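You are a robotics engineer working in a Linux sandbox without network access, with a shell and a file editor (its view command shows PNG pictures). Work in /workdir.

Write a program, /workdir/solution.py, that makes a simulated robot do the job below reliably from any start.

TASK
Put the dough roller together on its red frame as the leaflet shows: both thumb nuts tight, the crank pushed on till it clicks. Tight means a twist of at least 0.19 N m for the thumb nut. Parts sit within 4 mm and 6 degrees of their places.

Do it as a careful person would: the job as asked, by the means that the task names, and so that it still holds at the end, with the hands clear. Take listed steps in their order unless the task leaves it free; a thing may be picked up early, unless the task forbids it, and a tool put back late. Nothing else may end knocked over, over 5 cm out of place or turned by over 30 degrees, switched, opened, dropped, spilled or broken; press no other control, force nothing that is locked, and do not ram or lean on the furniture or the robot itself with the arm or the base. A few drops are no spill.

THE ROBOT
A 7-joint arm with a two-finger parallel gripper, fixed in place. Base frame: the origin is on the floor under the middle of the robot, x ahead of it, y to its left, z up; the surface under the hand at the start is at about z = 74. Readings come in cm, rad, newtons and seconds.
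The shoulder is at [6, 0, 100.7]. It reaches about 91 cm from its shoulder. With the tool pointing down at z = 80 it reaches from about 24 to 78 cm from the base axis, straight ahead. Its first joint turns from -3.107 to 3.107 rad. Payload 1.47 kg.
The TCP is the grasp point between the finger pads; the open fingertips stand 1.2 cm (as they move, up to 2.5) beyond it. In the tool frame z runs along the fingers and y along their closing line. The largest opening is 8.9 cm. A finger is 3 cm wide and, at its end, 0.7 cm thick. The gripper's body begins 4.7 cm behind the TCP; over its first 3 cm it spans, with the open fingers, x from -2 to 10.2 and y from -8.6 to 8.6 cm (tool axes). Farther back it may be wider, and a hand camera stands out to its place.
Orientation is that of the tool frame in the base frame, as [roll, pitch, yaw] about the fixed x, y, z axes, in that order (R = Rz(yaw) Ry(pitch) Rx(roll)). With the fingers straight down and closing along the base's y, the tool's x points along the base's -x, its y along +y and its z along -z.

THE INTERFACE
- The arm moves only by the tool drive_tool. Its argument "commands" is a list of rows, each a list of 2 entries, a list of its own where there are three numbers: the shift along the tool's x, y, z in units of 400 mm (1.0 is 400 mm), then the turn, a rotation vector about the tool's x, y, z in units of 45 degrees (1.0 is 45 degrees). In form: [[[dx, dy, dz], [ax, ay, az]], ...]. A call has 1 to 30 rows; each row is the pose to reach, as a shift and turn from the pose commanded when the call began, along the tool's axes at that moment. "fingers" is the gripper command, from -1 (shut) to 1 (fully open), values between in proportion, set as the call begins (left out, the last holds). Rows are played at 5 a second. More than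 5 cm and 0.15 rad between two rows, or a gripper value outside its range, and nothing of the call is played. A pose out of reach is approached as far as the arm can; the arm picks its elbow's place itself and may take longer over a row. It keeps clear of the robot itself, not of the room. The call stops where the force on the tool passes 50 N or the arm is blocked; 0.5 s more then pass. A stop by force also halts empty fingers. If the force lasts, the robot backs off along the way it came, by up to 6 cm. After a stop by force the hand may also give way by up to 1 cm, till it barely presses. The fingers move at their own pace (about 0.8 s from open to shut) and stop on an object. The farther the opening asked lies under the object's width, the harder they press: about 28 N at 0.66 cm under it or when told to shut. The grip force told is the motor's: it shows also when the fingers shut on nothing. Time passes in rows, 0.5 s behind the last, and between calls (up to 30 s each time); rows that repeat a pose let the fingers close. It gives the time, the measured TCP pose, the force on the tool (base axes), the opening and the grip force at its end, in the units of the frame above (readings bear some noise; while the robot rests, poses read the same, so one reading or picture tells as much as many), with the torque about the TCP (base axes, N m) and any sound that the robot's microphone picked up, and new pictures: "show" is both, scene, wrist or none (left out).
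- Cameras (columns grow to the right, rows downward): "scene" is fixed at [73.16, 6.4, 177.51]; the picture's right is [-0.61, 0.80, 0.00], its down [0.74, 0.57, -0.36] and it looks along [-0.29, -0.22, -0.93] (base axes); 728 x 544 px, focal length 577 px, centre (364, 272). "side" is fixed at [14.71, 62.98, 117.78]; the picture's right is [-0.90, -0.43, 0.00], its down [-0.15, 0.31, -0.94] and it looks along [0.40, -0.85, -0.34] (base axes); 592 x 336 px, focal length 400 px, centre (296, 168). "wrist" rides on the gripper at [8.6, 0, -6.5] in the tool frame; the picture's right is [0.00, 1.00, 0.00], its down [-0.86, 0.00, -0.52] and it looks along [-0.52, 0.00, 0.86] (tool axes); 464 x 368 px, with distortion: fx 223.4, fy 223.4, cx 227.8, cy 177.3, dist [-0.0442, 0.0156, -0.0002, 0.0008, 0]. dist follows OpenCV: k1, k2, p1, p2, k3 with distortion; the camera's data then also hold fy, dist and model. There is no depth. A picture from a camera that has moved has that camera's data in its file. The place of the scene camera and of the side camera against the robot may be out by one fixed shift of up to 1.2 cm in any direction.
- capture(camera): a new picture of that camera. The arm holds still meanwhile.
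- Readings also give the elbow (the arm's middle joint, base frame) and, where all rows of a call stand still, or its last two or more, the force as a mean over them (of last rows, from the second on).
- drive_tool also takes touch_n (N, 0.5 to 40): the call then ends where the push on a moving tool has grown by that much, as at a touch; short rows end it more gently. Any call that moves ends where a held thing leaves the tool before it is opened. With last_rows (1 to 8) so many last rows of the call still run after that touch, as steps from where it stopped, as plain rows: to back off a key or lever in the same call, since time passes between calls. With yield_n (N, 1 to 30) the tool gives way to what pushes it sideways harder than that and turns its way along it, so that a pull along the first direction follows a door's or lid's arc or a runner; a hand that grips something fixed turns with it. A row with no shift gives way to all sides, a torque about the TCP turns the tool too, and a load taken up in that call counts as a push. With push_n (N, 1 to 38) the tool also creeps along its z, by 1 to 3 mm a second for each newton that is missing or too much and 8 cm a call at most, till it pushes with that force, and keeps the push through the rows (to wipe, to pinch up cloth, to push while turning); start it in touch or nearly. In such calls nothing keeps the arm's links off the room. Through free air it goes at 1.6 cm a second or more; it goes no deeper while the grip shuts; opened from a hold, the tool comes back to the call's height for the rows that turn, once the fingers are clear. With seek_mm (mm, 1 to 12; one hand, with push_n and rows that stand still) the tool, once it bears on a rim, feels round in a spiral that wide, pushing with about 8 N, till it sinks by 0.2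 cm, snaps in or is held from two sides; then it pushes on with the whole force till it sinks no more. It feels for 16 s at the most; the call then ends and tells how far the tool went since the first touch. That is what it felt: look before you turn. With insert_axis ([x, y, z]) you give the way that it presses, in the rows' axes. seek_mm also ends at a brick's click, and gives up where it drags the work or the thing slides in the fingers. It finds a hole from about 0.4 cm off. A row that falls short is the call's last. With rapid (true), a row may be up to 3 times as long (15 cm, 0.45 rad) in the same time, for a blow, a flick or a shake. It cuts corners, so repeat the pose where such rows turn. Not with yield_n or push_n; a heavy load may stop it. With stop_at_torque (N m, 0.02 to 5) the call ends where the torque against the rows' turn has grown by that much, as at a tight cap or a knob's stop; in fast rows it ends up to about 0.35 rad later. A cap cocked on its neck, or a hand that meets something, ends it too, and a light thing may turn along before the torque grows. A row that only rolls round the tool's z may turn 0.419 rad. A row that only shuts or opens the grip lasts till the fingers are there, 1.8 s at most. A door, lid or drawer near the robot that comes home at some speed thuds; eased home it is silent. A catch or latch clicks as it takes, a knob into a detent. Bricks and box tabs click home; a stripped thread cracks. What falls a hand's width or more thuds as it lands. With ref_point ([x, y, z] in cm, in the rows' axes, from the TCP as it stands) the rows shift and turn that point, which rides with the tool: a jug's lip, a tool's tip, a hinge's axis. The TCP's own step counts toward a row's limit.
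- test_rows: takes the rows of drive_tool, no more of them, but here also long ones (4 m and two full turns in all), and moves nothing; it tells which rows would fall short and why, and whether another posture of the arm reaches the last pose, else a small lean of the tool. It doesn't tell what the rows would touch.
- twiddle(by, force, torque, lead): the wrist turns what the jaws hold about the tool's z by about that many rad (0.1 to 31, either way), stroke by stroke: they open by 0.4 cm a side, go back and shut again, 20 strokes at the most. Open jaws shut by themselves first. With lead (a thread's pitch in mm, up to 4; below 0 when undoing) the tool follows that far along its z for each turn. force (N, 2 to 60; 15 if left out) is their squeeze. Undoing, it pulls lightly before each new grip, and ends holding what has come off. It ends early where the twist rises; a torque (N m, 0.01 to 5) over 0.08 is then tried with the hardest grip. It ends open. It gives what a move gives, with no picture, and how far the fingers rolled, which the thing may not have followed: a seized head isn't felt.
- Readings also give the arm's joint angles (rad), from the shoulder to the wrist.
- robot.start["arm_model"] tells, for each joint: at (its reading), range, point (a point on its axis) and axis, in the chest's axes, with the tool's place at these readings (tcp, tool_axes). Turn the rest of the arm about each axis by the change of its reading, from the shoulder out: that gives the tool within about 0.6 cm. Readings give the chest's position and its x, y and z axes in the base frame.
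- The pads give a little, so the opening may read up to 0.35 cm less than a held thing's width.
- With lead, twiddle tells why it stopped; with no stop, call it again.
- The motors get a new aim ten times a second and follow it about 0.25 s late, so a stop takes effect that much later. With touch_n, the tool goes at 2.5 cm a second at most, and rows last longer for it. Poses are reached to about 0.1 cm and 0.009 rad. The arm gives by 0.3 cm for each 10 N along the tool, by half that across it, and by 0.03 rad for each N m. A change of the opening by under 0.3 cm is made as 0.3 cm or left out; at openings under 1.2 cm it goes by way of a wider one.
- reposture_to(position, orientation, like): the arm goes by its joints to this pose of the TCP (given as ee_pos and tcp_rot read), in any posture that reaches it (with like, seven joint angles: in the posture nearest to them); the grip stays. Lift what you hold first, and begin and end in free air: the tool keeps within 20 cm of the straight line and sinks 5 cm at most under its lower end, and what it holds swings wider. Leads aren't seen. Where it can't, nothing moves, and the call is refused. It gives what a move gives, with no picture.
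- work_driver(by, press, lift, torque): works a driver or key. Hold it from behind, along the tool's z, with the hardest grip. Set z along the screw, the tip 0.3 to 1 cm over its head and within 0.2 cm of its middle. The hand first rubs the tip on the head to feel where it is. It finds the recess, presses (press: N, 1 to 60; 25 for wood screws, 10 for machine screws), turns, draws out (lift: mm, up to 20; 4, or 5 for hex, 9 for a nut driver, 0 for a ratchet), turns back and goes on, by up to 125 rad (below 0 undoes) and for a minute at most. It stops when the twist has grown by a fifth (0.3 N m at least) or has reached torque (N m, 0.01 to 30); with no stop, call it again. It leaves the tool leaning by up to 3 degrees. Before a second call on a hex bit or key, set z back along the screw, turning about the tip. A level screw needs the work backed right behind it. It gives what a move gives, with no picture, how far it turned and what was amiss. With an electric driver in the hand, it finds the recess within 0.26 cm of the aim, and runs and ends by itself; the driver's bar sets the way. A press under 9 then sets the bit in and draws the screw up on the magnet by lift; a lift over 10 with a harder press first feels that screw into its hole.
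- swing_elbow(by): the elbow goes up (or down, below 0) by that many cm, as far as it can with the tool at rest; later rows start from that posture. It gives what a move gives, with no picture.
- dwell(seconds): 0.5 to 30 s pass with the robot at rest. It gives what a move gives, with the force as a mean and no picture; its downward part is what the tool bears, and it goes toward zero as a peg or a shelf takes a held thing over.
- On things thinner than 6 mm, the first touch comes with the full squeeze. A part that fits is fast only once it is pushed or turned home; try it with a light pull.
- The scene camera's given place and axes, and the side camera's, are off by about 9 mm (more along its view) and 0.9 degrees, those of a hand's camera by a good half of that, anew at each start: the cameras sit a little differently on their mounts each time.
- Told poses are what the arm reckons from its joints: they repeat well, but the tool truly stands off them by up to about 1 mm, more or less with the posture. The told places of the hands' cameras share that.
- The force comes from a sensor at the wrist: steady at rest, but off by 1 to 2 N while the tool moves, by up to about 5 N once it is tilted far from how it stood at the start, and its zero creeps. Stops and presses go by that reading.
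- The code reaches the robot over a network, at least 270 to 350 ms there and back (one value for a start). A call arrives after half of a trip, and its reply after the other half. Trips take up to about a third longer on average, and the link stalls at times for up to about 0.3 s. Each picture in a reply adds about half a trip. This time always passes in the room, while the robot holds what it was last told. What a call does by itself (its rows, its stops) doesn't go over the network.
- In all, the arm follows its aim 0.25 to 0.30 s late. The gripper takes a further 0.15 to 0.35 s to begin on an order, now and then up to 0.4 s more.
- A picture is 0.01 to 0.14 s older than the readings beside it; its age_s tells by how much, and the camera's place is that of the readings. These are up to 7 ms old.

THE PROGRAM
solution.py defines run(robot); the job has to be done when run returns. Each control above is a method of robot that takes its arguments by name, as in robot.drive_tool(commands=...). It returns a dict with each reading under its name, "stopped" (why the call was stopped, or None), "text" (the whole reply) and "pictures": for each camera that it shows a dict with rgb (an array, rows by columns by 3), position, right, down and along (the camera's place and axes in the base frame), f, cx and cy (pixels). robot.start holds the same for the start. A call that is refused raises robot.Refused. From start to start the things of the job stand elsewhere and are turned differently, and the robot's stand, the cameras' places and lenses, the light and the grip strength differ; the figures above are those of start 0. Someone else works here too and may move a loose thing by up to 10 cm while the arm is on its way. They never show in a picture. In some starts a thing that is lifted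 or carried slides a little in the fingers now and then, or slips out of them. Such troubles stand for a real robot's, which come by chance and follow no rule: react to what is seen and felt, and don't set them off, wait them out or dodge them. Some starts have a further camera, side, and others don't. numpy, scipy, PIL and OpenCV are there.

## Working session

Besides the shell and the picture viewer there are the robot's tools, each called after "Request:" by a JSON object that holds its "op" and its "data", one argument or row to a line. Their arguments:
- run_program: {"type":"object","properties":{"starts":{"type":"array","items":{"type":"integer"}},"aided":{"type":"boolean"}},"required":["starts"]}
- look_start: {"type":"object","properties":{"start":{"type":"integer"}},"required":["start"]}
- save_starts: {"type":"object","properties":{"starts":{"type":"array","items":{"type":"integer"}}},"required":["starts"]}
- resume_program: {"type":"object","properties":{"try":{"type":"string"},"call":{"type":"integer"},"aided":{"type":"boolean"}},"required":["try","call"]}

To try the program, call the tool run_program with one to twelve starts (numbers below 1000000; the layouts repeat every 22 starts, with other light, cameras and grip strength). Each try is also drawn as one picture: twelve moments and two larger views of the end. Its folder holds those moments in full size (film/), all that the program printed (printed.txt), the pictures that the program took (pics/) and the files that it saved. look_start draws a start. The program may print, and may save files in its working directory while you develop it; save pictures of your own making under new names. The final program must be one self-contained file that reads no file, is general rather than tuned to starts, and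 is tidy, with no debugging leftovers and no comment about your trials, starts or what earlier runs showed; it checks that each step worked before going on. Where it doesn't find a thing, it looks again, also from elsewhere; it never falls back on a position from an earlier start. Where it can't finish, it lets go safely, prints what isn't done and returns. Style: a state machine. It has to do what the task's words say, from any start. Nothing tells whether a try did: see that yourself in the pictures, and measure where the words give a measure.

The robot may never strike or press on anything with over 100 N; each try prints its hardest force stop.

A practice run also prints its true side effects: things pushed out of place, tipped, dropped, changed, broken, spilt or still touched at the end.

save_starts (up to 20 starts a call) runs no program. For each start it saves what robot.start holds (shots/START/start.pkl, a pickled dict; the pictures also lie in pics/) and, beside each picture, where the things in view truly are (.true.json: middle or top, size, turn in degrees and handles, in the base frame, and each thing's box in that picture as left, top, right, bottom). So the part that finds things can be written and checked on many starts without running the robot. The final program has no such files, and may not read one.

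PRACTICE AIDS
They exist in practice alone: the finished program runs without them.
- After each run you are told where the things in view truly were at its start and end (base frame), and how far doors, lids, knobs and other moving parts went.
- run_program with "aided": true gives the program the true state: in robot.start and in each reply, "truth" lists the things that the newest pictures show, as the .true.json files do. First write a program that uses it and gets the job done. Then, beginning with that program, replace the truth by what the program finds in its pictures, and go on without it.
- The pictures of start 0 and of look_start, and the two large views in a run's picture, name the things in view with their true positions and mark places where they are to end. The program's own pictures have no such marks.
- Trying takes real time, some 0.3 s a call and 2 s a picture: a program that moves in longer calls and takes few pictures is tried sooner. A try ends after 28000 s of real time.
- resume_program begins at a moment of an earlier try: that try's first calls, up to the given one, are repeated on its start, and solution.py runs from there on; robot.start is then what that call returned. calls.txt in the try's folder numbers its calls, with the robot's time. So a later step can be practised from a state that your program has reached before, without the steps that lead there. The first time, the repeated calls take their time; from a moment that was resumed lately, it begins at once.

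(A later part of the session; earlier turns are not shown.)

```bash
cd /workdir; cat src/i_job.py
```

```text
# ---------------------------------------------------------------- the job

class Job:
    """The state machine: each state does one thing and returns the next state."""

    MOST_STATES, MOST_SETBACKS = 400, 12

    def __init__(self, robot):
        self.bench = Bench(robot)
        self.steps = leaflet_steps()
        self.part = self.grasp = self.setback = None
        self.setbacks = self.jams = self.nudges = 0

    @property
    def step(self):
        return next((step for step in self.steps if not step.done), None)

    def run(self, state):
        for _ in range(self.MOST_STATES):
            try:
                state = state()
            except (Setback, self.bench.arm.robot.Refused) as setback:
                print("setback:", setback)
                self.setback, self.setbacks = setback, self.setbacks + 1
                state = self.recover if self.setbacks <= self.MOST_SETBACKS else None
            if state is None:
                break
        self.leave()

    def survey(self):
        survey(self.bench, self.setbacks)
        return self.choose

    def choose(self):
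        """Picks the part for the next step of the leaflet."""
        bench = self.bench
        if bench.leaflet is None:
            return self.survey
        if self.step is None:
            return None
        parts = [part for part in bench.parts if part.kind is self.step.kind and not part.fitted]
        if self.part not in parts:
            self.part = min(parts, key=lambda p: (not p.tumbled, p.pose is None, p.loose and bench.arm.polar(p.pose)[1]))
        self.part.bound_for = self.step.place
        return self.search if self.part.pose is None or self.part.tumbled else self.approach

    def search(self):
        if self.part.pose is not None:
            examine(self.bench, self.part)
        if self.part.pose is None:
            seek(self.bench, self.part)
        return self.choose

    def approach(self):
        """Goes above the part and makes sure that it still lies there."""
        bench, part = self.bench, self.part
        self.grasp = useful_grasp(bench, part, part.pose) or fetching_grasp(bench, part)
        if self.grasp is None:
            return self.push_aside
        above = raised(part.pose @ self.grasp.tool, 6)
        print(part.kind.name, "#", bench.arm.robot.calls(), "t", bench.arm.reply["t"], "fit" if self.grasp.attitude is None else "move", (bench.arm.polar(above) * [1 / DEG, 1, 1, 1 / DEG, 1 / DEG, 1 / DEG]).round(), round(self.grasp.opening, 1))  # DEV
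        if part.kind.lying_of(part.pose).edgewise:
            twist = bench.arm.polar(above)[3]
            picture = overview(bench, apply(part.pose, (0, 0, 0.5)), 24, twist + np.copysign(65 * DEG, np.pi - twist))
        else:
            picture = bench.look(above, self.grasp.opening)
        refresh(bench, picture)
        if part.pose is None or apart(raised(part.pose @ self.grasp.tool, 6), above) > 1.2:
            return self.choose
        return self.take

    def push_aside(self):
        """Looks again at a part that no grasp suits, and pushes it to a better place."""
        bench, part = self.bench, self.part
        bench.shunned = []
        examine(bench, part)
        if part.pose is not None and fetching_grasp(bench, part) is None:
            rake(bench, part)
        return self.choose

    def take(self):
        pick(self.bench, self.part, self.grasp)
        self.jams = 0
        return self.fit if self.grasp.attitude is None else self.shift

    def shift(self):
        """Puts the part down where and how it can be taken for fitting."""
        put_down(self.bench, self.grasp.attitude)
        return self.choose

    def fit(self):
        step = self.step
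        step.seat, self.nudges = seat_in_reach(self.bench, step), 0
        step.method(self.bench, step)
        return self.check

    def check(self):
        """Looks whether the part sits on its seat."""
        bench, step, part = self.bench, self.step, self.part
        part.pose = part.last_seen = bench.frame @ step.seat
        part.pose, sure = inspect(bench, step)
        if sure < 0.5:
            part.pose, part.tumbled = None, True
            raise Setback("the %s is not on its seat" % part.kind.name)
        if not step.is_seat(inverse(bench.frame) @ part.pose):
            if part.kind is BOARD and self.nudges < 4:
                return self.nudge
            raise Setback("the %s does not sit right" % part.kind.name)
        part.fitted = step.done = True
        self.setbacks, bench.shunned = 0, []
        bench.arm.robot.keep(self)  # DEV
        return self.choose

    def nudge(self):
        self.nudges += 1
        nudge_board(self.bench, self.step, self.part.pose)
        return self.check

    def recover(self):
        """Gets the hand clear after a setback and decides where to take up the work again."""
        bench, arm, step = self.bench, self.bench.arm, self.step
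        lost = bench.held is not None and isinstance(self.setback, Lost)
        if lost:
            note_loss(bench)
        bench.rise()
        if lost and step.seat is not None and apart(self.part.last_seen, at_height(bench.frame @ step.seat, self.part.last_seen[2, 3])) < 2:
            return self.check
        if bench.held is None:
            return self.choose
        self.jams += 1
        if self.grasp.attitude is None and self.jams < 3:
            return self.fit
        put_down(bench, bench.lay.pose)
        return self.choose

    def leave(self):
        """Lets go of anything still held, takes the hand away and tells what is not done."""
        bench, arm = self.bench, self.bench.arm
        for last_move in (bench.rise, lambda: bench.held and put_down(bench, bench.lay.pose), bench.withdraw):
            try:
                last_move()
            except (Setback, arm.robot.Refused) as setback:
                print("setback:", setback)
        undone = [step.kind.name for step in self.steps if not step.done]
        print("Not done: " + ", ".join(undone) if undone else "The dough roller is put together.")
```

```bash
cd /workdir; cat src/a_geometry.py src/b_models.py
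```

```text
"""Assembles the dough roller on its red frame. Lengths are in cm, angles in rad, forces in N."""
import copy
import itertools

import cv2
import numpy as np
from scipy import ndimage
from scipy.spatial.transform import Rotation

TABLE = 74.0
X, Y, Z = np.eye(3)
DEG = np.pi / 180


# ---------------------------------------------------------------- poses (4 x 4 matrices)

def pose(position=(0, 0, 0), turn=(0, 0, 0)):
    """The pose with this position and this rotation vector."""
    T = np.eye(4)
    T[:3, :3] = cv2.Rodrigues(np.array(turn, float))[0]
    T[:3, 3] = position
    return T


def flat(x, y, yaw, z=TABLE):
    return pose((x, y, z), (0, 0, yaw))


def inverse(T):
    U = np.eye(4)
    U[:3, :3] = T[:3, :3].T
    U[:3, 3] = -U[:3, :3] @ T[:3, 3]
    return U


def apply(T, points):
    return np.asarray(points, float) @ T[:3, :3].T + T[:3, 3]


def shifted(T, by):
    return pose(by) @ T


def raised(T, height):
    return shifted(T, Z * height)


def at_height(T, z):
    return raised(T, z - T[2, 3])


def turn_of(T):
    return Rotation.from_matrix(T[:3, :3]).as_rotvec()


def yaw_of(T):
    return np.arctan2(T[1, 0], T[0, 0])


def wrap(angle, period=2 * np.pi):
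    return (angle + period / 2) % period - period / 2


def norm(v):
    return np.linalg.norm(v, axis=-1)


def span(low, high, step):
    return np.arange(low, high + step / 2, step)


def apart(A, B):
    return norm(A[:3, 3] - B[:3, 3])


def between(A, B, share):
    D = inverse(A) @ B
    return A @ pose(D[:3, 3] * share, turn_of(D) * share)


# ---------------------------------------------------------------- shapes

class Shape:
    """A body of boxes and axis-parallel cylinders, with sample points on its sharp edges."""

    def __init__(self, step=0.25):
        self.step = step
        self.lo, self.hi, self.round = np.zeros((0, 3)), np.zeros((0, 3)), np.zeros(0, int)
        self.points, self.tangents = np.zeros((0, 3)), np.zeros((0, 3))
        self.limbs = []

    def solid(self, x, y, z, round_about=-1):
        span = np.sort([x, y, z])
        self.lo, self.hi = np.vstack([self.lo, span[:, 0]]), np.vstack([self.hi, span[:, 1]])
        self.round = np.append(self.round, round_about)
        return span

    def samples(self, length):
        n = max(1, round(length / self.step))
        return (np.arange(n) + 0.5) / n

    def line(self, a, b):
        a, b = np.array(a, float), np.array(b, float)
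        share = self.samples(norm(b - a))
        self.points = np.vstack([self.points, a + np.outer(share, b - a)])
        self.tangents = np.vstack([self.tangents, np.tile((b - a) / norm(b - a), (len(share), 1))])

    def arc(self, axis, centre, radius, start=0.0, end=2 * np.pi):
        u, v = np.eye(3)[(axis + 1) % 3], np.eye(3)[(axis + 2) % 3]
        angle = start + (end - start) * self.samples(max(radius, 1.5 * self.step) * (end - start))[:, None]
        self.points = np.vstack([self.points, centre + radius * (np.cos(angle) * u + np.sin(angle) * v)])
        self.tangents = np.vstack([self.tangents, np.cos(angle) * v - np.sin(angle) * u])

    def box(self, x, y, z):
        span = self.solid(x, y, z)
        for axis in range(3):
            for i, j in itertools.product((0, 1), repeat=2):
                a = np.zeros(3)
                a[(axis + 1) % 3], a[(axis + 2) % 3] = span[(axis + 1) % 3, i], span[(axis + 2) % 3, j]
                self.line(a + np.eye(3)[axis] * span[axis, 0], a + np.eye(3)[axis] * span[axis, 1])

    def rod(self, axis, centre, radius, ends, rims=(True, True)):
        """A cylinder; `centre` holds its two other coordinates in x, y, z order."""
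        span = [(c - radius, c + radius) for c in centre]
        span.insert(axis, ends)
        self.solid(*span, round_about=axis)
        a, b = (np.insert(np.array(centre, float), axis, end) for end in ends)
        for end, rim in zip((a, b), rims):
            if rim:
                self.arc(axis, end, radius)
        self.limbs.append((a + np.outer(self.samples(norm(b - a)), b - a), np.eye(3)[axis], radius))

    def finish(self):
        """Drops the edge samples that lie where two solids join smoothly."""
        u = np.cross(self.tangents, np.eye(3)[np.argmin(abs(self.tangents), axis=1)])
        v = np.cross(self.tangents, u)
        filled = sum((self.distance(self.points + 0.02 * (i * u + j * v)) < 0).astype(int)
                     for i in (-1, 1) for j in (-1, 1))
        keep = (filled < 4) & ((filled != 2) | (abs(self.tangents).max(axis=1) < 1 - 1e-9))
        self.points, self.tangents = self.points[keep], self.tangents[keep]
        return self

    def distance(self, points):
        """Signed distance of points to the body."""
        half = (self.hi - self.lo) / 2
        d = points[:, None] - (self.hi + self.lo) / 2
        q = abs(d) - half
        for k in np.flatnonzero(self.round >= 0):
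            i, j = (self.round[k] + 1) % 3, (self.round[k] + 2) % 3
            q[:, k, i], q[:, k, j] = np.hypot(d[:, k, i], d[:, k, j]) - half[k, i], -1e3
        return (norm(np.maximum(q, 0)) + np.minimum(q.max(axis=2), 0)).min(axis=1)

    def hides(self, points, eye, grow=-0.03):
        """Whether the body, grown by `grow`, stands between the eye and each point."""
        ray = eye - points
        ray = np.where(abs(ray) < 1e-9, 1e-9, ray)[:, None]
        a, b = (self.lo - grow - points[:, None]) / ray, (self.hi + grow - points[:, None]) / ray
        near, far = np.maximum(np.minimum(a, b).max(axis=2), 0), np.minimum(np.maximum(a, b).min(axis=2), 1)
        for k in np.flatnonzero((self.round >= 0) & (near < far).any(axis=0)):
            across = np.arange(3) != self.round[k]
            radius = (self.hi[k] - self.lo[k])[across][0] / 2 + grow
            o, r = (points - (self.hi[k] + self.lo[k]) / 2)[:, across], ray[:, 0, across]
            mid = -(o * r).sum(axis=1) / (r * r).sum(axis=1)
            half = np.sqrt(np.maximum(radius ** 2 - norm(o + mid[:, None] * r) ** 2, 0)) / norm(r)
            near[:, k], far[:, k] = np.maximum(near[:, k], mid - half), np.minimum(far[:, k], mid + half)
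        return (near < far).any(axis=1)

    def outline(self, eye):
        """All edge samples for an eye at this place, the cylinders' limbs included."""
        points, tangents = [self.points], [self.tangents]
        for centres, axis, radius in self.limbs:
            to_eye = eye - centres[0]
            to_eye -= axis * (to_eye @ axis)
            cos = min(radius / max(norm(to_eye), 1e-6), 1.0)
            u = to_eye / max(norm(to_eye), 1e-6)
            for side in (-1, 1):
                points.append(centres + radius * (cos * u + side * np.sqrt(1 - cos ** 2) * np.cross(axis, u)))
                tangents.append(np.tile(axis, (len(centres), 1)))
        return np.vstack(points), np.vstack(tangents)

    def seen_from(self, eye):
        points, tangents = self.outline(eye)
        keep = ~self.hides(points, eye)
        return points[keep], tangents[keep]
# ---------------------------------------------------------------- the things of the job
# The frame's x runs from its label to its back and its y along the rollers, toward the gears.

FORK_Y, FORK_FLOOR, POST_TOP, STUD_X, STUD_TOP = 6.6, 5.2, 12.9, 1.98, 14.6
PEG_X, PEG_Y, PEG_FOOT, PEG_HEAD = 4.4, 3.5, 7.38, 8.1
LOWER_AXLE, UPPER_AXLE, AXLE_END, AXLE_SAG = 7.0, 10.5, 9.9, 0.07
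HUB_LENGTH, CRANK_ARM = 1.85, 4.45
LEAFLET_WIDTH, LEAFLET_LENGTH, LEAFLET_SLOPE = 42.0, 30.0, 62 * DEG


def frame_shape():
    s = Shape(0.5)
    s.box((-7.2, 7.2), (-8, 8), (0, 0.65))
    for v in (-1, 1):
        y = (v * (FORK_Y - 0.58), v * (FORK_Y + 0.58))
        s.box((-1.2, 1.2), (v * 8, v * 10.2), (0, 0.22))
        s.box((-1.26, 1.26), y, (0.65, FORK_FLOOR))
        for u in (-1, 1):
            s.box((u * 1.26, u * 2.69), y, (0.65, POST_TOP))
            radius, top = (0.37, POST_TOP + 0.7) if u == v else (0.4, STUD_TOP - 0.1)
            s.rod(2, (u * STUD_X, v * FORK_Y), radius, (POST_TOP, top), (False, True))
            s.rod(2, (u * PEG_X, v * PEG_Y), 0.68, (0.65, PEG_FOOT))
            s.rod(2, (u * PEG_X, v * PEG_Y), 0.34, (PEG_HEAD - 0.1, PEG_HEAD + 0.1), (False, True))
    return s.finish()


def block_shape(height, saddle_below, saddle_above):
    """An H-shaped block whose grooves ride on a fork's posts, with half-round saddles for the axles."""
    s, r = Shape(0.15), 0.53
    s.solid((-r, r), (-0.95, 0.95), (r * saddle_below, height - r * saddle_above))
    for u in (-1, 1):
        s.solid((u * r, u * 1.2), (-0.95, 0.95), (0, height))
        for v in (-1, 1):
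            s.solid((u * 1.1, u * 1.6), (v * 0.645, v * 0.95), (0, height))
            for x, y in ((1.2, 0.645), (1.6, 0.645), (1.6, 0.95)):
                s.line((u * x, v * y, 0), (u * x, v * y, height))
        for z, saddle, start in ((0, saddle_below, -np.pi / 2), (height, saddle_above, np.pi / 2)):
            half = [(r * saddle, 0.95), (1.6, 0.95), (1.6, 0.645), (1.2, 0.645)]
            corners = [(u * x, y, z) for x, y in half] + [(u * x, -y, z) for x, y in half[::-1]]
            for a, b in zip(corners, corners[1:] + corners[:int(saddle)]):
                s.line(a, b)
            if saddle:
                s.arc(1, (0, u * 0.95, z), r, start, start + np.pi)
    return s


def slab_shape(width, length, holes, bore):
    s = Shape(0.3)
    s.solid((-width / 2, width / 2), (-length / 2, length / 2), (0, 1))
    corners = [(u * width / 2, v * length / 2, 1) for u, v in ((1, 1), (-1, 1), (-1, -1), (1, -1))]
    for a, b in zip(corners, corners[1:] + corners[:1]):
        s.line(a, b)
    s.step = 0.12
    for x, y in holes:
        s.arc(2, (x, y, 1), bore)
    return s


def board_shape():
    """A slab with the edges of its underside too, since it is also stood on its end."""
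    s = slab_shape(5, 10.4, [(0, -PEG_Y), (0, PEG_Y)], 0.42)
    for u, v in itertools.product((-1, 1), repeat=2):
        s.step = 0.15
        s.line((u * 2.5, v * 5.2, 0), (u * 2.5, v * 5.2, 1))
        s.step = 0.4
        s.line((u * 2.5, v * 5.2, 0), (-v * 2.5, u * 5.2, 0))
    for v in (-1, 1):
        s.arc(2, (0, v * PEG_Y, 0), 0.42)
    return s


def roller_shape(axle_end):
    s = Shape(0.3)
    s.rod(1, (0, 0), 1.6, (-5.4, 5.4))
    s.rod(1, (0, 0), 0.49, (-axle_end, -5.4), (True, False))
    s.rod(1, (0, 0), 0.49, (5.4, 7.9), (False, False))
    s.rod(1, (0, 0), 1.78, (7.9, 8.8))
    return s


def nut_shape():
    s = Shape(0.15)
    s.rod(2, (0, 0), 1.3, (0.42, 1.5))
    s.arc(2, (0, 0, 1.5), 0.42)
    s.arc(2, (0, 0, 0), 0.42)
    s.rod(2, (0, 0), 0.8, (0, 0.42), (True, False))
    return s


def crank_shape():
    """The hub's back is at the origin, its bore opens along y and the arm runs along x."""
    s = Shape(0.15)
    s.rod(1, (0, 0), 0.9, (0, HUB_LENGTH))
    s.arc(1, (0, HUB_LENGTH, 0), 0.5)
    s.solid((0, CRANK_ARM + 0.6), (0, 0.48), (-0.55, 0.55))
    for y, z in itertools.product((0, 0.48), (-0.55, 0.55)):
        s.line((0.8, y, z), (CRANK_ARM, y, z))
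    s.rod(1, (CRANK_ARM, 0), 0.85, (-3.22, -0.15), (True, False))
    return s


def box_shape(x, y, z, step=1.0):
    s = Shape(step)
    s.box(x, y, z)
    return s


def leaflet_shape():
    """The sheet alone; its x runs up the slope from the middle of its lower edge."""
    s, w = Shape(1.0), LEAFLET_WIDTH / 2
    s.solid((0, LEAFLET_LENGTH), (-w, w), (-0.4, 0))
    corners = [(0, -w, 0), (0, w, 0), (LEAFLET_LENGTH, w, 0), (LEAFLET_LENGTH, -w, 0)]
    for a, b in zip(corners, corners[1:] + corners[:1]):
        s.line(a, b)
    return s


def ramp(value, low, high):
    return np.clip((value - low) / (high - low), 0, 1)


def tint(name, rgb):
    """How well colours, given against the table's own grey, suit a tint: from 0 to 1."""
    r, g, b = rgb[..., 0], rgb[..., 1], rgb[..., 2]
    level = (r + g + b) / 3 + 0.03
    if name == "red":
        return ramp((r - np.maximum(g, b)) / level, 0.25, 0.6) * ramp((r - g) / (abs(r - b) + 0.01), 0.55, 0.8)
    if name == "yellow":
        return ramp((g - b) / level, 0.2, 0.5) * ramp((r - g) / level, -0.05, 0.05)
    if name == "blue":
        return ramp((b - r) / level, 0.2, 0.6)
    grey = ramp((rgb.max(axis=-1) - rgb.min(axis=-1)) / (level + 0.2), 0.3, 0.17)
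    if name == "black":
        return grey * ramp(level, 0.85, 0.55)
    if name == "white":
        return grey * ramp(level, 0.6, 1.3)
    if name == "steel":
        return grey * ramp(level, 0.5, 0.8)
    return grey * ramp(level, 0.25, 0.45)


class Kind:
    """A kind of part: its shape, the patch that shows its tint, and the ways in which it can lie.

    It looks the same when turned by `period` about its z, and a plain view of it rates about `clarity`.
    """

    def __init__(self, name, shape, tint_name, patch, period, clarity, lyings):
        self.name, self.shape, self.tint, self.period, self.clarity = name, shape, tint_name, period, clarity
        self.patch = np.array(list(itertools.product(*(np.linspace(a, b, n) for a, b, n in patch))))
        self.lyings = lyings

    def lying_of(self, T):
        """The way of lying that is nearest to a pose."""
        return min(self.lyings, key=lambda lying: norm(abs(lying.pose[2, :3]) - abs(T[2, :3]))
                   + abs(lying.pose[2, 2] - T[2, 2]) + 0.01 * abs(lying.pose[2, 1] - T[2, 1])
                   + 0.01 * abs(TABLE + lying.pose[2, 3] - T[2, 3]))

    def is_tilted(self, T):
        return norm(abs(self.lying_of(T).pose[2, :3]) - abs(T[2, :3])) > 0.04


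class Lying:
    """A part's pose over a point of the table, the height of its plainest edges and the quarter turns to right it."""

    def __init__(self, position, turn, level, flips=0, edgewise=False):
        self.pose, self.level = pose(position, np.multiply(turn, DEG)), level
        self.flips, self.edgewise = flips, edgewise


def block_kind(name, tint_name, height, below, above, clarity):
    patch = ((-0.9, 0.9, 5), (-0.6, 0.6, 3), (height - 0.6, height - 0.1, 2))
    lyings = [Lying((0, 0, 0), (0, 0, 0), height), Lying((0, height / 2, 0.95), (90, 0, 0), 1.9, 1),
              Lying((-height / 2, 0, 1.6), (0, 90, 0), 3.2, 1)]
    if below != above:
        lyings.append(Lying((0, 0, height), (180, 0, 0), height, 2))
    return Kind(name, block_shape(height, below, above), tint_name, patch, np.pi, clarity, lyings)


def roller_kind(name, tint_name, axle_end):
    patch = ((-1.2, 1.2, 7), (8.25, 8.45, 2), (0.3, 1.0, 2))
    lyings = [Lying((0, 0, z), (0, 0, 0), z) for z in (2.4, 1.65)]
    return Kind(name, roller_shape(axle_end), tint_name, patch, 2 * np.pi, 0.38, lyings)


FRAME = Kind("frame", frame_shape(), "red", ((-5, 6.5, 12), (-7.3, 7.3, 14), (0.65, 0.65, 1)), np.pi, 0.5,
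             [Lying((0, 0, 0), (0, 0, 0), 0.65)])
BRASS = block_kind("brass bearing block", "yellow", 1.8, False, True, 0.32)
SPACER = block_kind("spacer block", "white", 3.5, True, True, 0.28)
TOP_BLOCK = block_kind("top block", "black", 2.4, True, False, 0.38)
LONG_ROLLER = roller_kind("long-axled roller", "blue", AXLE_END)
SHORT_ROLLER = roller_kind("short-axled roller", "yellow", AXLE_END - 2)
BOARD = Kind("feed board", board_shape(), "white", ((-1.9, 1.9, 4), (-4.6, 4.6, 9), (0.7, 0.7, 1)), np.pi, 0.65,
             [Lying((0, 0, 0), (0, 0, 0), 1.0, 1), Lying((-0.5, 0, 2.5), (0, 90, 0), 5.0, 1, True),
              *(Lying((0, v / 2, 5.2), (v * 90, 0, 0), 10.4, 0, True) for v in (1, -1))])
PLATE = Kind("top plate", slab_shape(5.4, 15.6, itertools.product((-STUD_X, STUD_X), (-FORK_Y, FORK_Y)), 0.45),
             "steel", ((-2, 2, 4), (-5.5, 5.5, 9), (1, 1, 1)), np.pi, 0.65, [Lying((0, 0, 0), (0, 0, 0), 1.0)])
NUT = Kind("thumb nut", nut_shape(), "black", ((-0.7, 0.7, 4), (-0.7, 0.7, 4), (1.2, 1.2, 1)), 0.0, 0.62,
           [Lying((0, 0, 0), (0, 0, 0), 1.5), Lying((0, 0.96, 1.3), (90, 0, 0), 1.3, 1),
            Lying((0, 0, 1.5), (180, 0, 0), 1.08, 2)])
CRANK = Kind("crank", crank_shape(), "black", ((CRANK_ARM - 0.4, CRANK_ARM + 0.4, 3), (-2.8, -0.5, 7), (0, 0, 1)),
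             2 * np.pi, 0.4, [Lying((0, 0, 0.9), (0, turn, 0), 0.9) for turn in (0, 180)])
LEAFLET = leaflet_shape()
ROLLER_REST = box_shape((-6.3, 6.3), (-5, 5), (0, 1.0))
FENCES = [box_shape((-40, 60), (-70, -56.5), (0, 80), 1e3), box_shape((-20, 25), (41, 90), (0, 4), 1e3),
          box_shape((18, 60), (48, 90), (0, 30), 1e3)]
LABEL = np.array([(-6.0, y, 0.65) for y in np.linspace(-3.8, 3.8, 15)])


# ---------------------------------------------------------------- the hand and the arm

FULL_OPENING = 8.9
WRIST_BACK, WRIST_OFFSET, UPPER_ARM, FOREARM = 24.7, 7.6, 29.77, 35.12
POINTING_DOWN = pose(turn=(0, np.pi, 0))
HAND_SHAPES = {}


def tip_length(opening):
    """How far the fingertips stand beyond the TCP."""
    return np.sqrt(5.5 ** 2 - (opening / 2 - 0.9) ** 2) - 2.99


def hand_shape(opening):
    opening = round(float(opening), 1)
    if opening not in HAND_SHAPES:
        s, tip, pad = Shape(0.8), tip_length(opening), opening / 2
        widest = min(pad + 5.1, 7.05 + (pad - 2.2) * 0.72)
        for v in (-1, 1):
            s.box((-1.6, 1.6), (v * pad, v * (pad + 0.7)), (tip - 4, tip))
            s.box((-1.3, 1.3), (v * pad, v * (pad + 1.15)), (tip - 3.5, tip - 0.25))
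            s.box((-1.2, 1.2), (v * pad, v * (pad + 1.5)), (tip - 3.5, tip - 0.65))
            s.box((-1.6, 1.6), (v * (pad + 0.2), v * (pad + 2.2)), (tip - 6.5, tip - 3.5))
            s.box((-1.2, 1.2), (v * (pad + 2.2), v * (pad + 3.2)), (tip - 8, tip - 4.2))
            s.box((-0.9, 0.9), (v * (pad + 3.2), v * widest), (tip - 10, tip - 5.2))
        s.step = 1.2
        s.box((-2.3, 2.3), (-5.2, 5.2), (-7, -4.7))
        s.box((-3.0, 3.0), (-5.2, 5.2), (-11, -7))
        s.box((-3.9, 3.9), (-5.5, 5.5), (-20, -11))
        s.box((-5.7, -3), (-1.9, 1.9), (-12.6, -7.9))
        s.box((3, 7), (-0.6, 0.6), (-13, -7.4))
        s.fingers = copy.copy(s)
        s.box((7, 10.4), (-1.6, 1.6), (-9.2, -5))
        HAND_SHAPES[opening] = s
    return HAND_SHAPES[opening]


CAMERA_PLACE, CAMERA_LOOK = np.array([8.6, 0, -6.5]), np.array([-0.517, 0, 0.856])
```

```bash
cd /workdir; cat src/c_vision.py src/d_motion.py
```

```text
# ---------------------------------------------------------------- seeing

def grain(image, light):
    """Edge strength from 0 to 1 times the edge normal's doubled angle, as complex numbers."""
    gx, gy = (cv2.Sobel(image, cv2.CV_32F, dx, 1 - dx, scale=0.125) / light[..., None] for dx in (1, 0))
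    xx, yy, xy = (gx * gx).mean(axis=2), (gy * gy).mean(axis=2), (gx * gy).mean(axis=2)
    return (xx - yy + 2j * xy) / (cv2.dilate(xx + yy, np.ones((3, 3))) + 0.022 ** 2)


def sample(image, pixels, method=cv2.INTER_LINEAR):
    pixels = np.asarray(pixels, np.float32)
    grid = pixels if pixels.ndim == 3 else pixels[None]
    values = cv2.remap(image, grid[..., 0], grid[..., 1], method, borderMode=cv2.BORDER_REPLICATE)
    return values if pixels.ndim == 3 else values[0]


class Picture:
    """One picture with its camera's data and the robot's own parts that may hide things in it."""

    def __init__(self, camera, data, mounts, tool, own_parts):
        self.camera, self.mounts, self.tool, self.own_parts = camera, mounts, tool, own_parts
        self.told = pose(data["position"])
        self.told[:3, :3] = Rotation.from_matrix(np.array([data[k] for k in ("right", "down", "along")]).T).as_matrix()
        self.f = np.array([data["f"], data.get("fy", data["f"])])
        self.centre = np.array([data["cx"], data["cy"]])
        self.dist = np.array(data.get("dist", np.zeros(5)), float)
        rgb = np.asarray(data["rgb"])
        self.size = np.array(rgb.shape[1::-1])
        few = rgb[::4, ::4].reshape(-1, 3) + 1.0
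        few = few[few[:, 1] > np.percentile(few[:, 1], 30)]
        hue = few / few[:, 1:2]
        off = norm(hue - np.median(hue, axis=0))
        white = np.median(hue[off <= np.median(off)], axis=0)
        self.rgb = cv2.GaussianBlur((rgb / white).astype(np.float32), (0, 0), 0.6)
        small = cv2.resize(self.rgb.mean(axis=2), None, fx=0.25, fy=0.25, interpolation=cv2.INTER_AREA)
        table = cv2.medianBlur(np.clip(small, 0, 255).astype(np.uint8), 31 if camera == "wrist" else 21)
        self.light = cv2.GaussianBlur(cv2.resize(table.astype(np.float32), tuple(self.size)), (0, 0), 6) + 3
        self.plain = self.rgb / self.light[..., None]
        self.edges = grain(self.rgb, self.light).astype(np.complex64).view(np.float32).reshape(*rgb.shape[:2], 2)

    @property
    def pose(self):
        return self.told @ self.mounts[self.camera]

    def pixels(self, points):
        """Pixels of points that are given in the camera's frame."""
        depth = np.maximum(points[..., 2], 0.5)
        x, y = np.clip(points[..., 0] / depth, -2, 2), np.clip(points[..., 1] / depth, -2, 2)
        k1, k2, p1, p2, k3 = self.dist
        rr = x * x + y * y
        radial = 1 + rr * (k1 + rr * (k2 + rr * k3))
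        return np.stack([x * radial + 2 * p1 * x * y + p2 * (rr + 2 * x * x),
                         y * radial + 2 * p2 * x * y + p1 * (rr + 2 * y * y)], axis=-1) * self.f + self.centre

    def project(self, points):
        return self.pixels(apply(inverse(self.pose), points))

    def holds(self, pixels, border=4):
        return ((pixels > border) & (pixels < self.size - 1 - border)).all(axis=-1)

    def hidden(self, points, bodies):
        """Which of the points (base frame) lie behind these bodies or behind the robot."""
        out = np.zeros(len(points), bool)
        for shape, T in list(bodies) + self.own_parts:
            back = inverse(T)
            out |= shape.hides(apply(back, points), apply(back, self.pose[:3, 3]), 0.0)
        return out

    def uncovered(self, bodies):
        """A mask of the pixels that show neither these bodies nor the robot."""
        mask = np.ones(self.size[::-1], np.uint8)
        ticks = np.array(list(itertools.product(np.linspace(0, 1, 4), repeat=3)))
        for shape, T in list(bodies) + self.own_parts:
            for lo, hi in zip(shape.lo, shape.hi):
                if shape is FRAME.shape and hi[2] < 1:
                    continue
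                points = apply(inverse(self.pose) @ T, lo + ticks * (hi - lo))
                points = points[points[:, 2] > 1]
                if len(points) > 2:
                    cv2.fillConvexPoly(mask, cv2.convexHull(self.pixels(points).round().astype(np.int32)), 0)
        return cv2.erode(mask, np.ones((5, 5)), borderValue=0).astype(np.float32)

    def edge_samples(self, shape, T, bodies):
        """The visible edge samples of a body: their places on it, their pixels and the edges' normals."""
        M = inverse(self.pose) @ T
        points, tangents = shape.seen_from(inverse(M)[:3, 3])
        seen = apply(M, points)
        pixels = self.pixels(seen)
        along = (self.pixels(apply(M, points + 0.01 * tangents)) - pixels) / 0.01
        keep = self.holds(pixels) & (seen[:, 2] > 2) & (norm(along) * seen[:, 2] > 0.25 * self.f[0])
        share = len(points)
        keep[keep] = ~self.hidden(apply(T, points[keep]), bodies)
        along = along[keep] / norm(along[keep])[:, None]
        return points[keep], pixels[keep], along[:, ::-1] * (-1, 1), keep.sum() / max(share, 1)

    def nearest_edges(self, pixels, normals, reach):
        """Offsets along the normals to the best edge within reach, and those edges' contrasts."""
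        steps = np.arange(-reach - 1, reach + 1.01, 0.5)
        line = pixels[:, None] + steps[:, None] * normals[:, None]
        beside = (normals[:, ::-1] * (1, -1))[:, None]
        profile = sum(sample(self.rgb, line + k * beside, cv2.INTER_CUBIC) for k in (-1, 0, 1)) / 3
        slope = norm(profile[:, 2:] - profile[:, :-2]) / sample(self.light, pixels)[:, None]
        left, mid, right = slope[:, :-2], slope[:, 1:-1], slope[:, 2:]
        merit = np.where((mid > left) & (mid >= right), mid * np.exp(-0.5 * (steps[2:-2] / reach) ** 2), 0)
        rows, best = np.arange(len(pixels)), merit.argmax(axis=1)
        left, mid, right = left[rows, best], mid[rows, best], right[rows, best]
        offset = steps[2:-2][best] + 0.25 * (left - right) / np.minimum(left - 2 * mid + right, -1e-6)
        return offset, mid * (merit[rows, best] > 0)

    def support(self, shape, T, bodies):
        """How well the picture's edges bear out a body at this pose, and the share of it in view."""
        _, pixels, normals, share = self.edge_samples(shape, T, bodies)
        if len(pixels) < 8:
            return 0.0, 0.0
        doubled = np.c_[normals[:, 0] ** 2 - normals[:, 1] ** 2, 2 * normals[:, 0] * normals[:, 1]]
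        return float((sample(self.edges, pixels) * doubled).sum(axis=1).mean()), share

    def supports(self, shape, T, guesses, bodies):
        """A quick and lenient support for each of many poses near T."""
        points, _, normals, _ = self.edge_samples(shape, T, bodies)
        if len(points) < 8:
            return np.zeros(len(guesses))
        some = slice(None, None, len(points) // 100 + 1)
        doubled = np.c_[normals[:, 0] ** 2 - normals[:, 1] ** 2, 2 * normals[:, 0] * normals[:, 1]][some]
        edges, scores = cv2.GaussianBlur(self.edges, (0, 0), 1.2), []
        for M in np.array_split(inverse(self.pose) @ guesses, len(guesses) // 4000 + 1):
            pixels = self.pixels(points[some] @ M[:, :3, :3].transpose(0, 2, 1) + M[:, None, :3, 3])
            scores.append((sample(edges, pixels) * doubled).sum(axis=2).mean(axis=1))
        return np.concatenate(scores)

    def tint_at(self, name, points, bodies):
        """The mean match of a tint at the visible ones of these points; None if they are out of sight."""
        pixels = self.project(points)
        pixels = pixels[self.holds(pixels, 1) & ~self.hidden(points, bodies)]
        return float(tint(name, sample(self.plain, pixels)).mean()) if len(pixels) > 2 else None

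    def sharpness(self, point):
        """Pixels per cm at a point."""
        return self.f[0] / norm(self.pose[:3, 3] - point)


def fit(sightings, spread, reaches):
    """Finds the small changes x that lay the shapes' edges on the pictures' edges.

    A sighting is (picture, shape, place, bodies): place(x) is the shape's pose as that picture's camera
    has it, and the bodies may hide it. `spread` tells how large each entry of x is likely to be.
    """
    spread = np.array(spread, float)
    x = np.zeros(len(spread))
    nudges = np.vstack([0 * spread, 1e-4 * np.eye(len(x))])
    for reach in reaches:
        misses, slopes, trust = [], [], []
        for picture, shape, place, bodies in sightings:
            points, pixels, normals, _ = picture.edge_samples(shape, place(x), bodies)
            if len(points) < 6:
                continue
            offset, contrast = picture.nearest_edges(pixels, normals, reach)
            back = inverse(picture.pose)
            moved = np.array([((picture.pixels(apply(back @ place(x + d), points)) - pixels) * normals).sum(axis=1)
                              for d in nudges])
            misses.append(moved[0] - offset)
            slopes.append((moved[1:] - moved[0]).T / 1e-4)
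            trust.append(ramp(contrast, 0.02, 0.1))
        if not misses:
            break
        miss, J, trust = np.concatenate(misses), np.vstack(slopes), np.concatenate(trust)
        step = np.zeros(len(x))
        for scale in (1, 0.6, 0.4, 0.33, 0.33):
            weight = trust / (1 + ((miss + J @ step) / (scale * reach)) ** 2) ** 2 / max(1, reach / 1.5) ** 2
            step = -np.linalg.solve(J.T @ (J * weight[:, None]) + np.diag(spread ** -2.0),
                                    J.T @ (weight * miss) + x / spread ** 2)
        x = x + step
    return x


def slid(T, x):
    """The pose T moved over the table by x[0], x[1] and turned about the vertical by x[2]."""
    return pose(T[:3, 3] + (x[0], x[1], 0), (0, 0, x[2])) @ pose(-T[:3, 3]) @ T


def settle_on_table(kind, T, pictures, bodies, reaches):
    sightings = [(p, kind.shape, lambda x: slid(T, x), bodies) for p in pictures]
    return slid(T, fit(sightings, (1, 1, 0.3 if kind.period or abs(T[2, 2]) < 0.9 else 1e-6), reaches))


def rate(kind, T, pictures, bodies):
    """How sure the pictures make it that a part of this kind is at T: 1 for a part in plain view."""
    total = weights = 0.0
    tint_name = "shaded" if kind.lying_of(T).edgewise else kind.tint
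    for picture in pictures:
        edges, share = picture.support(kind.shape, T, bodies)
        colour = picture.tint_at(tint_name, apply(T, kind.patch), bodies) if share > 0.2 else None
        if colour is not None:
            weight = share ** 2 * picture.sharpness(T[:3, 3]) ** 2
            total, weights = total + weight * edges * (0.25 + 0.75 * colour), weights + weight
    return total / (weights + 2.0) / kind.clarity


def track(kind, T, pivot, spans, spread, pictures, bodies):
    """Finds a part that was thought to be at T and may have shifted along and turned about the pivot's axes.

    `spans` holds the values to try for the three shifts and the three turns.
    """
    changes = np.array(list(itertools.product(*spans)), float)
    moves = np.tile(np.eye(4), (len(changes), 1, 1))
    moves[:, :3, :3], moves[:, :3, 3] = Rotation.from_rotvec(changes[:, 3:]).as_matrix(), changes[:, :3]
    guesses = pivot @ moves @ inverse(pivot) @ T
    score = sum(picture.supports(kind.shape, T, guesses, bodies) for picture in pictures)
    starts = [0 * changes[0]]
    for _ in range(4):
        starts.append(changes[score.argmax()])
        score[norm((changes - starts[-1]) * (1, 1, 1, 2, 2, 2)) < 0.3] = -1
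    found = []
    for start in starts:
        def place(x):
            return pivot @ pose((start + x)[:3], (start + x)[3:]) @ inverse(pivot) @ T
        U = place(fit([(picture, kind.shape, place, bodies) for picture in pictures], spread, (4, 3, 2, 2)))
        found.append((U, rate(kind, U, pictures, bodies)))
    return max(found, key=lambda f: f[1] * (1 - 0.08 * min(apart(f[0], T), 1.5)))


class Overhead:
    """Pictures redrawn as seen from straight above, on a grid over a stretch of the table."""

    def __init__(self, pictures, bodies, middle, half, cell):
        self.pictures, self.cell = pictures, cell
        self.masks = [p.uncovered(bodies) for p in pictures]
        self.grid = np.stack(np.meshgrid(*(m + np.arange(-h, h, cell) for m, h in zip(middle, half))), axis=-1)

    def layer(self, z, tint_name):
        """The edges and the tint that the pictures agree on at one height."""
        points = np.dstack([self.grid, np.full(self.grid.shape[:2], z)]).astype(np.float32)
        edges = colour = total = 0
        for picture, mask in zip(self.pictures, self.masks):
            pixels, eye = picture.project(points), picture.pose[:3, 3]
            reach = norm(points - eye)
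            weight = sample(mask, pixels) * np.minimum(picture.f[0] / reach, 12) ** 2 * ((eye[2] - z) / reach) ** 2
            if weight.any():
                edges = edges + weight * grain(sample(picture.rgb, pixels), sample(picture.light, pixels))
                colour = colour + weight * tint(tint_name, sample(picture.plain, pixels))
                total = total + weight
        total = total + np.full(self.grid.shape[:2], 2.0)
        return edges / total, colour / total

    def stamp(self, points, values, radius):
        size = int(radius / self.cell) + 3
        kernel = np.zeros((2 * size + 1,) * 2, np.float32)
        spot = points[:, :2] / self.cell + size
        for corner in itertools.product((0, 1), repeat=2):
            cell = np.floor(spot).astype(int) + corner
            np.add.at(kernel, (cell[:, 1], cell[:, 0]), values * (1 - abs(spot - cell)).prod(axis=1) / len(points))
        return kernel

    def candidates(self, kind, lying, count, allowed=None):
        """The likeliest poses of a kind of part that lies in the given way."""
        period = kind.period if abs(lying.pose[2, 2]) > 0.9 else 2 * np.pi
        z, lying = lying.level, lying.pose
        points, tangents = kind.shape.seen_from(apply(inverse(lying), (0, 0, 1e3)))
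        points, tangents = apply(lying, points), tangents @ lying[:3, :3].T
        keep = (abs(points[:, 2] - z) < 0.6) & (abs(tangents[:, 2]) < 0.6)
        points, doubled = points[keep], -np.exp(2j * np.arctan2(tangents[keep, 1], tangents[keep, 0]))
        patch = apply(lying, kind.patch)
        radius = norm(np.vstack([points, patch])[:, :2]).max()
        edges, colour = self.layer(TABLE + z, kind.tint)
        layers = [np.ascontiguousarray(a, np.float32) for a in (edges.real, edges.imag, colour)]
        best, best_yaw = np.full(self.grid.shape[:2], -1.0), np.zeros(self.grid.shape[:2])
        for yaw in np.linspace(0, period, max(1, int(period / max(2 * self.cell / radius, 0.05))), endpoint=False):
            turn, turned = flat(0, 0, yaw), doubled * np.exp(2j * yaw)
            kernels = (self.stamp(apply(turn, points), turned.real, radius),
                       self.stamp(apply(turn, points), turned.imag, radius), self.stamp(apply(turn, patch), 1, radius))
            a, b, c = (cv2.filter2D(layer, -1, k, borderType=cv2.BORDER_CONSTANT) for layer, k in zip(layers, kernels))
            score = (a + b) * (0.15 + c)
            best_yaw[score > best] = yaw
            best = np.maximum(best, score)
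        if allowed is not None:
            best[~allowed(self.grid)] = -1
        found = []
        while len(found) < count and best.max() > 0.06:
            peak = np.unravel_index(best.argmax(), best.shape)
            found.append(flat(*self.grid[peak], best_yaw[peak]) @ lying)
            best[norm(self.grid - self.grid[peak]) < max(1.5, 0.5 * radius)] = -1
        return found
# ---------------------------------------------------------------- moving

class Setback(Exception):
    """A step did not go as it should."""


class Lost(Setback):
    """The held part has left the fingers."""


def tool_pose(position, yaw, lean=(0, 0)):
    """The tool pointing down, with its camera's side away from `yaw`, then leaned so that it points along `lean`."""
    return pose(position, (lean[1], -lean[0], 0)) @ pose(turn=(0, 0, yaw)) @ POINTING_DOWN


def gap(shape, T, other, U, within):
    """The distance between two bodies, or `within` if it is larger."""
    least = within
    centre, radius = (other.lo.min(axis=0) + other.hi.max(axis=0)) / 2, norm(other.hi.max(axis=0) - other.lo.min(axis=0)) / 2
    if shape.distance(apply(inverse(T) @ U, [centre]))[0] > radius + within:
        return within
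    for a, b, M in ((shape, other, inverse(U) @ T), (other, shape, inverse(T) @ U)):
        points = apply(M, a.outline(Z * 1e3)[0] if a.limbs else a.points)
        points = points[((points > b.lo.min(axis=0) - within) & (points < b.hi.max(axis=0) + within)).all(axis=1)]
        if len(points):
            least = min(least, b.distance(points).min())
    return least


class Arm:
    """The robot's arm: its readings, its reach and its moves."""

    def __init__(self, robot):
        self.robot = robot
        start = robot.start
        self.shoulder = np.array(start["chest position"]) + start["arm_model"]["point"][1]
        self.mounts = {name: np.eye(4) for name in ("scene", "side", "wrist")}
        self.holding = None
        self.read(start)
        self.aim = self.at.copy()

    def read(self, reply):
        self.reply = reply
        self.at = pose(reply["ee_pos"], Rotation.from_euler("xyz", reply["tcp_rot"]).as_rotvec())
        self.opening = reply["opening"]
        self.force = np.array(reply.get("mean force", reply["contact_force"]))

    def picture(self, camera="wrist", reply=None):
        """The camera's picture from a reply that holds one, or else a new one."""
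        reply = reply or self.reply
        if camera not in reply.get("pictures", {}):
            reply = self.robot.capture(camera=camera)
        hand = hand_shape(self.opening)
        own = [(hand.fingers, self.at)] if camera == "wrist" else [(hand, self.at)] + self.links()
        return Picture(camera, reply["pictures"][camera], self.mounts, self.at, own)

    def wrist(self, T):
        back = apply(T, -WRIST_BACK * Z)
        inward = self.shoulder - back
        inward -= T[:3, 2] * (inward @ T[:3, 2])
        return back + WRIST_OFFSET * inward / norm(inward)

    def slack(self, T):
        """By how much the arm could stretch beyond this pose."""
        return UPPER_ARM + FOREARM - norm(self.wrist(T) - self.shoulder)

    def spine(self, T):
        """Points along the wrist and the forearm, with the elbow up."""
        wrist = self.wrist(T)
        length = min(norm(wrist - self.shoulder), UPPER_ARM + FOREARM)
        out = (wrist - self.shoulder) / norm(wrist - self.shoulder)
        up = (Z - out * out[2]) / norm(Z - out * out[2])
        along = (UPPER_ARM ** 2 - FOREARM ** 2 + length ** 2) / (2 * length)
        elbow = self.shoulder + along * out + np.sqrt(max(UPPER_ARM ** 2 - along ** 2, 0)) * up
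        return np.vstack([apply(T, np.outer((-21, -25), Z)), np.linspace(wrist, elbow, 8)])

    def links(self):
        """Boxes round the arm's links as they stand."""
        elbow = np.array(self.reply["elbow"])
        points = np.vstack([self.spine(self.at)[:2], np.linspace(self.wrist(self.at), elbow, 5),
                            np.linspace(elbow, self.shoulder, 4), self.shoulder - np.outer((10, 20), Z)])
        boxes = Shape()
        for point in points:
            boxes.solid(*(point[:, None] + (-7.5, 7.5)))
        return [(boxes, np.eye(4))]

    def polar(self, T):
        """Bearing, radius, height, twist and lean: straight lines in these keep the wrist joints in range."""
        offset = T[:3, 3] - self.shoulder
        bearing = np.arctan2(offset[1], offset[0])
        axis = T[:3, 2]
        lean = axis[:2] / max(norm(axis[:2]), 1e-9) * np.arccos(np.clip(-axis[2], -1, 1))
        yaw = yaw_of(inverse(pose(turn=(lean[1], -lean[0], 0))) @ T @ POINTING_DOWN)
        lean = apply(pose(turn=(0, 0, -bearing)), (*lean, 0))[:2]
        return np.array([bearing, norm(offset[:2]), T[2, 3], (yaw - bearing) % (2 * np.pi), *lean])

    def posture(self):
        """The polar form of the present aim, with the twist that the last joint really has."""
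        q = self.polar(self.aim)
        q[3] += 2 * np.pi * round((np.pi - self.reply["joint angles"][6] - q[3]) / (2 * np.pi))
        return q

    def unpolar(self, q):
        return pose((*self.shoulder[:2], 0), (0, 0, q[0])) @ tool_pose((q[1], 0, q[2]), q[3], q[4:])

    def bend(self, T):
        """About how far the wrist is bent forward; near zero its joints have to swing widely."""
        _, radius, _, _, outward, _ = self.polar(T)
        return (1.1 * radius - 20) * DEG - 1.45 * outward

    def reaches(self, T, slack=0.8):
        """Whether the arm stretches so far and its last joint, which a sideways lean also turns, stays in range."""
        (_, radius, _, twist, _, sideways), bend = self.polar(T), self.bend(T)
        swing = np.clip(1.15 * np.arctan2(np.sin(sideways) * np.cos(bend), max(np.sin(bend), 0.02)), -1.9, 1.9)
        return radius > 26 and max(abs(twist - np.pi), abs(twist - np.pi + swing)) < 165 * DEG and self.slack(T) > slack

    def pulled_in(self, T, slack=1.0):
        for _ in range(6):
            short = slack - self.slack(T)
            if short < 0.05:
                break
            T = self.unpolar(self.polar(T) - (0, short, 0, 0, 0, 0))
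        return T

    def drive(self, path, opening=None, **options):
        """Plays one call of poses; tells whether it ran to its end."""
        steps = [inverse(self.aim) @ T for T in path]
        rows = [[(D[:3, 3] / 40).tolist(), (turn_of(D) / (np.pi / 4)).tolist()] for D in steps]
        if opening is not None:
            options["fingers"] = float(np.clip(2 * opening / FULL_OPENING - 1, -1, 1))
        before = self.aim
        self.read(self.robot.drive_tool(commands=rows, **options))
        whole = not self.reply["stopped"] and not any(key.startswith("out of reach") for key in self.reply)
        self.aim = path[-1]
        if not whole:
            line = [between(A, B, k) for A, B in zip([before] + path, path) for k in np.linspace(0, 1, 21)]
            self.aim = min(line, key=lambda T: apart(T, self.at) + 10 * norm(turn_of(inverse(T) @ self.at)))
        if apart(self.aim, self.at) > 0.7 or norm(turn_of(inverse(self.aim) @ self.at)) > 0.05:
            self.aim, whole = self.at, False
        if "the measured one" in self.reply["text"]:
            self.aim = self.at
        if self.holding and (self.opening < 0.55 * self.holding or "left the tool" in (self.reply["stopped"] or "")):
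            raise Lost("the part has left the fingers")
        return whole

    def follow(self, path, opening=None, show=None, **options):
        """Plays a path of any length; the picture is taken at its end."""
        calls = -(-len(path) // 30)
        for k, rows in enumerate(np.array_split(np.arange(len(path)), calls)):
            if show and k == calls - 1:
                options["show"] = show
            if not self.drive([path[i] for i in rows], opening, **options):
                return False
        return True

    def straighten(self, T):
        """Goes to a pose by the joints, into the posture with the elbow up."""
        bearing, _, _, twist, _, _ = self.polar(T)
        like = [float(bearing), 0.2, 0.0, 1.7, 0.0, 1.25, float(np.pi - twist)]
        orientation = Rotation.from_matrix(T[:3, :3]).as_euler("xyz").tolist()
        self.read(self.robot.reposture_to(position=T[:3, 3].tolist(), orientation=orientation, like=like))
        self.aim = T if apart(T, self.at) < 0.5 else self.at

    def line(self, goal, step=2.0, start=None):
        start = self.aim if start is None else start
        count = max(apart(start, goal) / step, norm(turn_of(inverse(start) @ goal)) / min(0.14, step / 8), 1)
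        count = int(np.ceil(count - 1e-6))
        return [between(start, goal, (k + 1) / count) for k in range(count)]

    def trim(self, goal, tries=2, **options):
        """Takes out what the measured pose still lacks; for use in free air."""
        for _ in range(tries):
            if apart(goal, self.at) < 0.035 and norm(turn_of(inverse(goal) @ self.at)) < 0.003:
                break
            self.aim = self.at
            self.follow(self.line(goal, 1.0), **options)

    def grip(self, opening, rows=4):
        self.drive([self.aim] * rows, opening)
```

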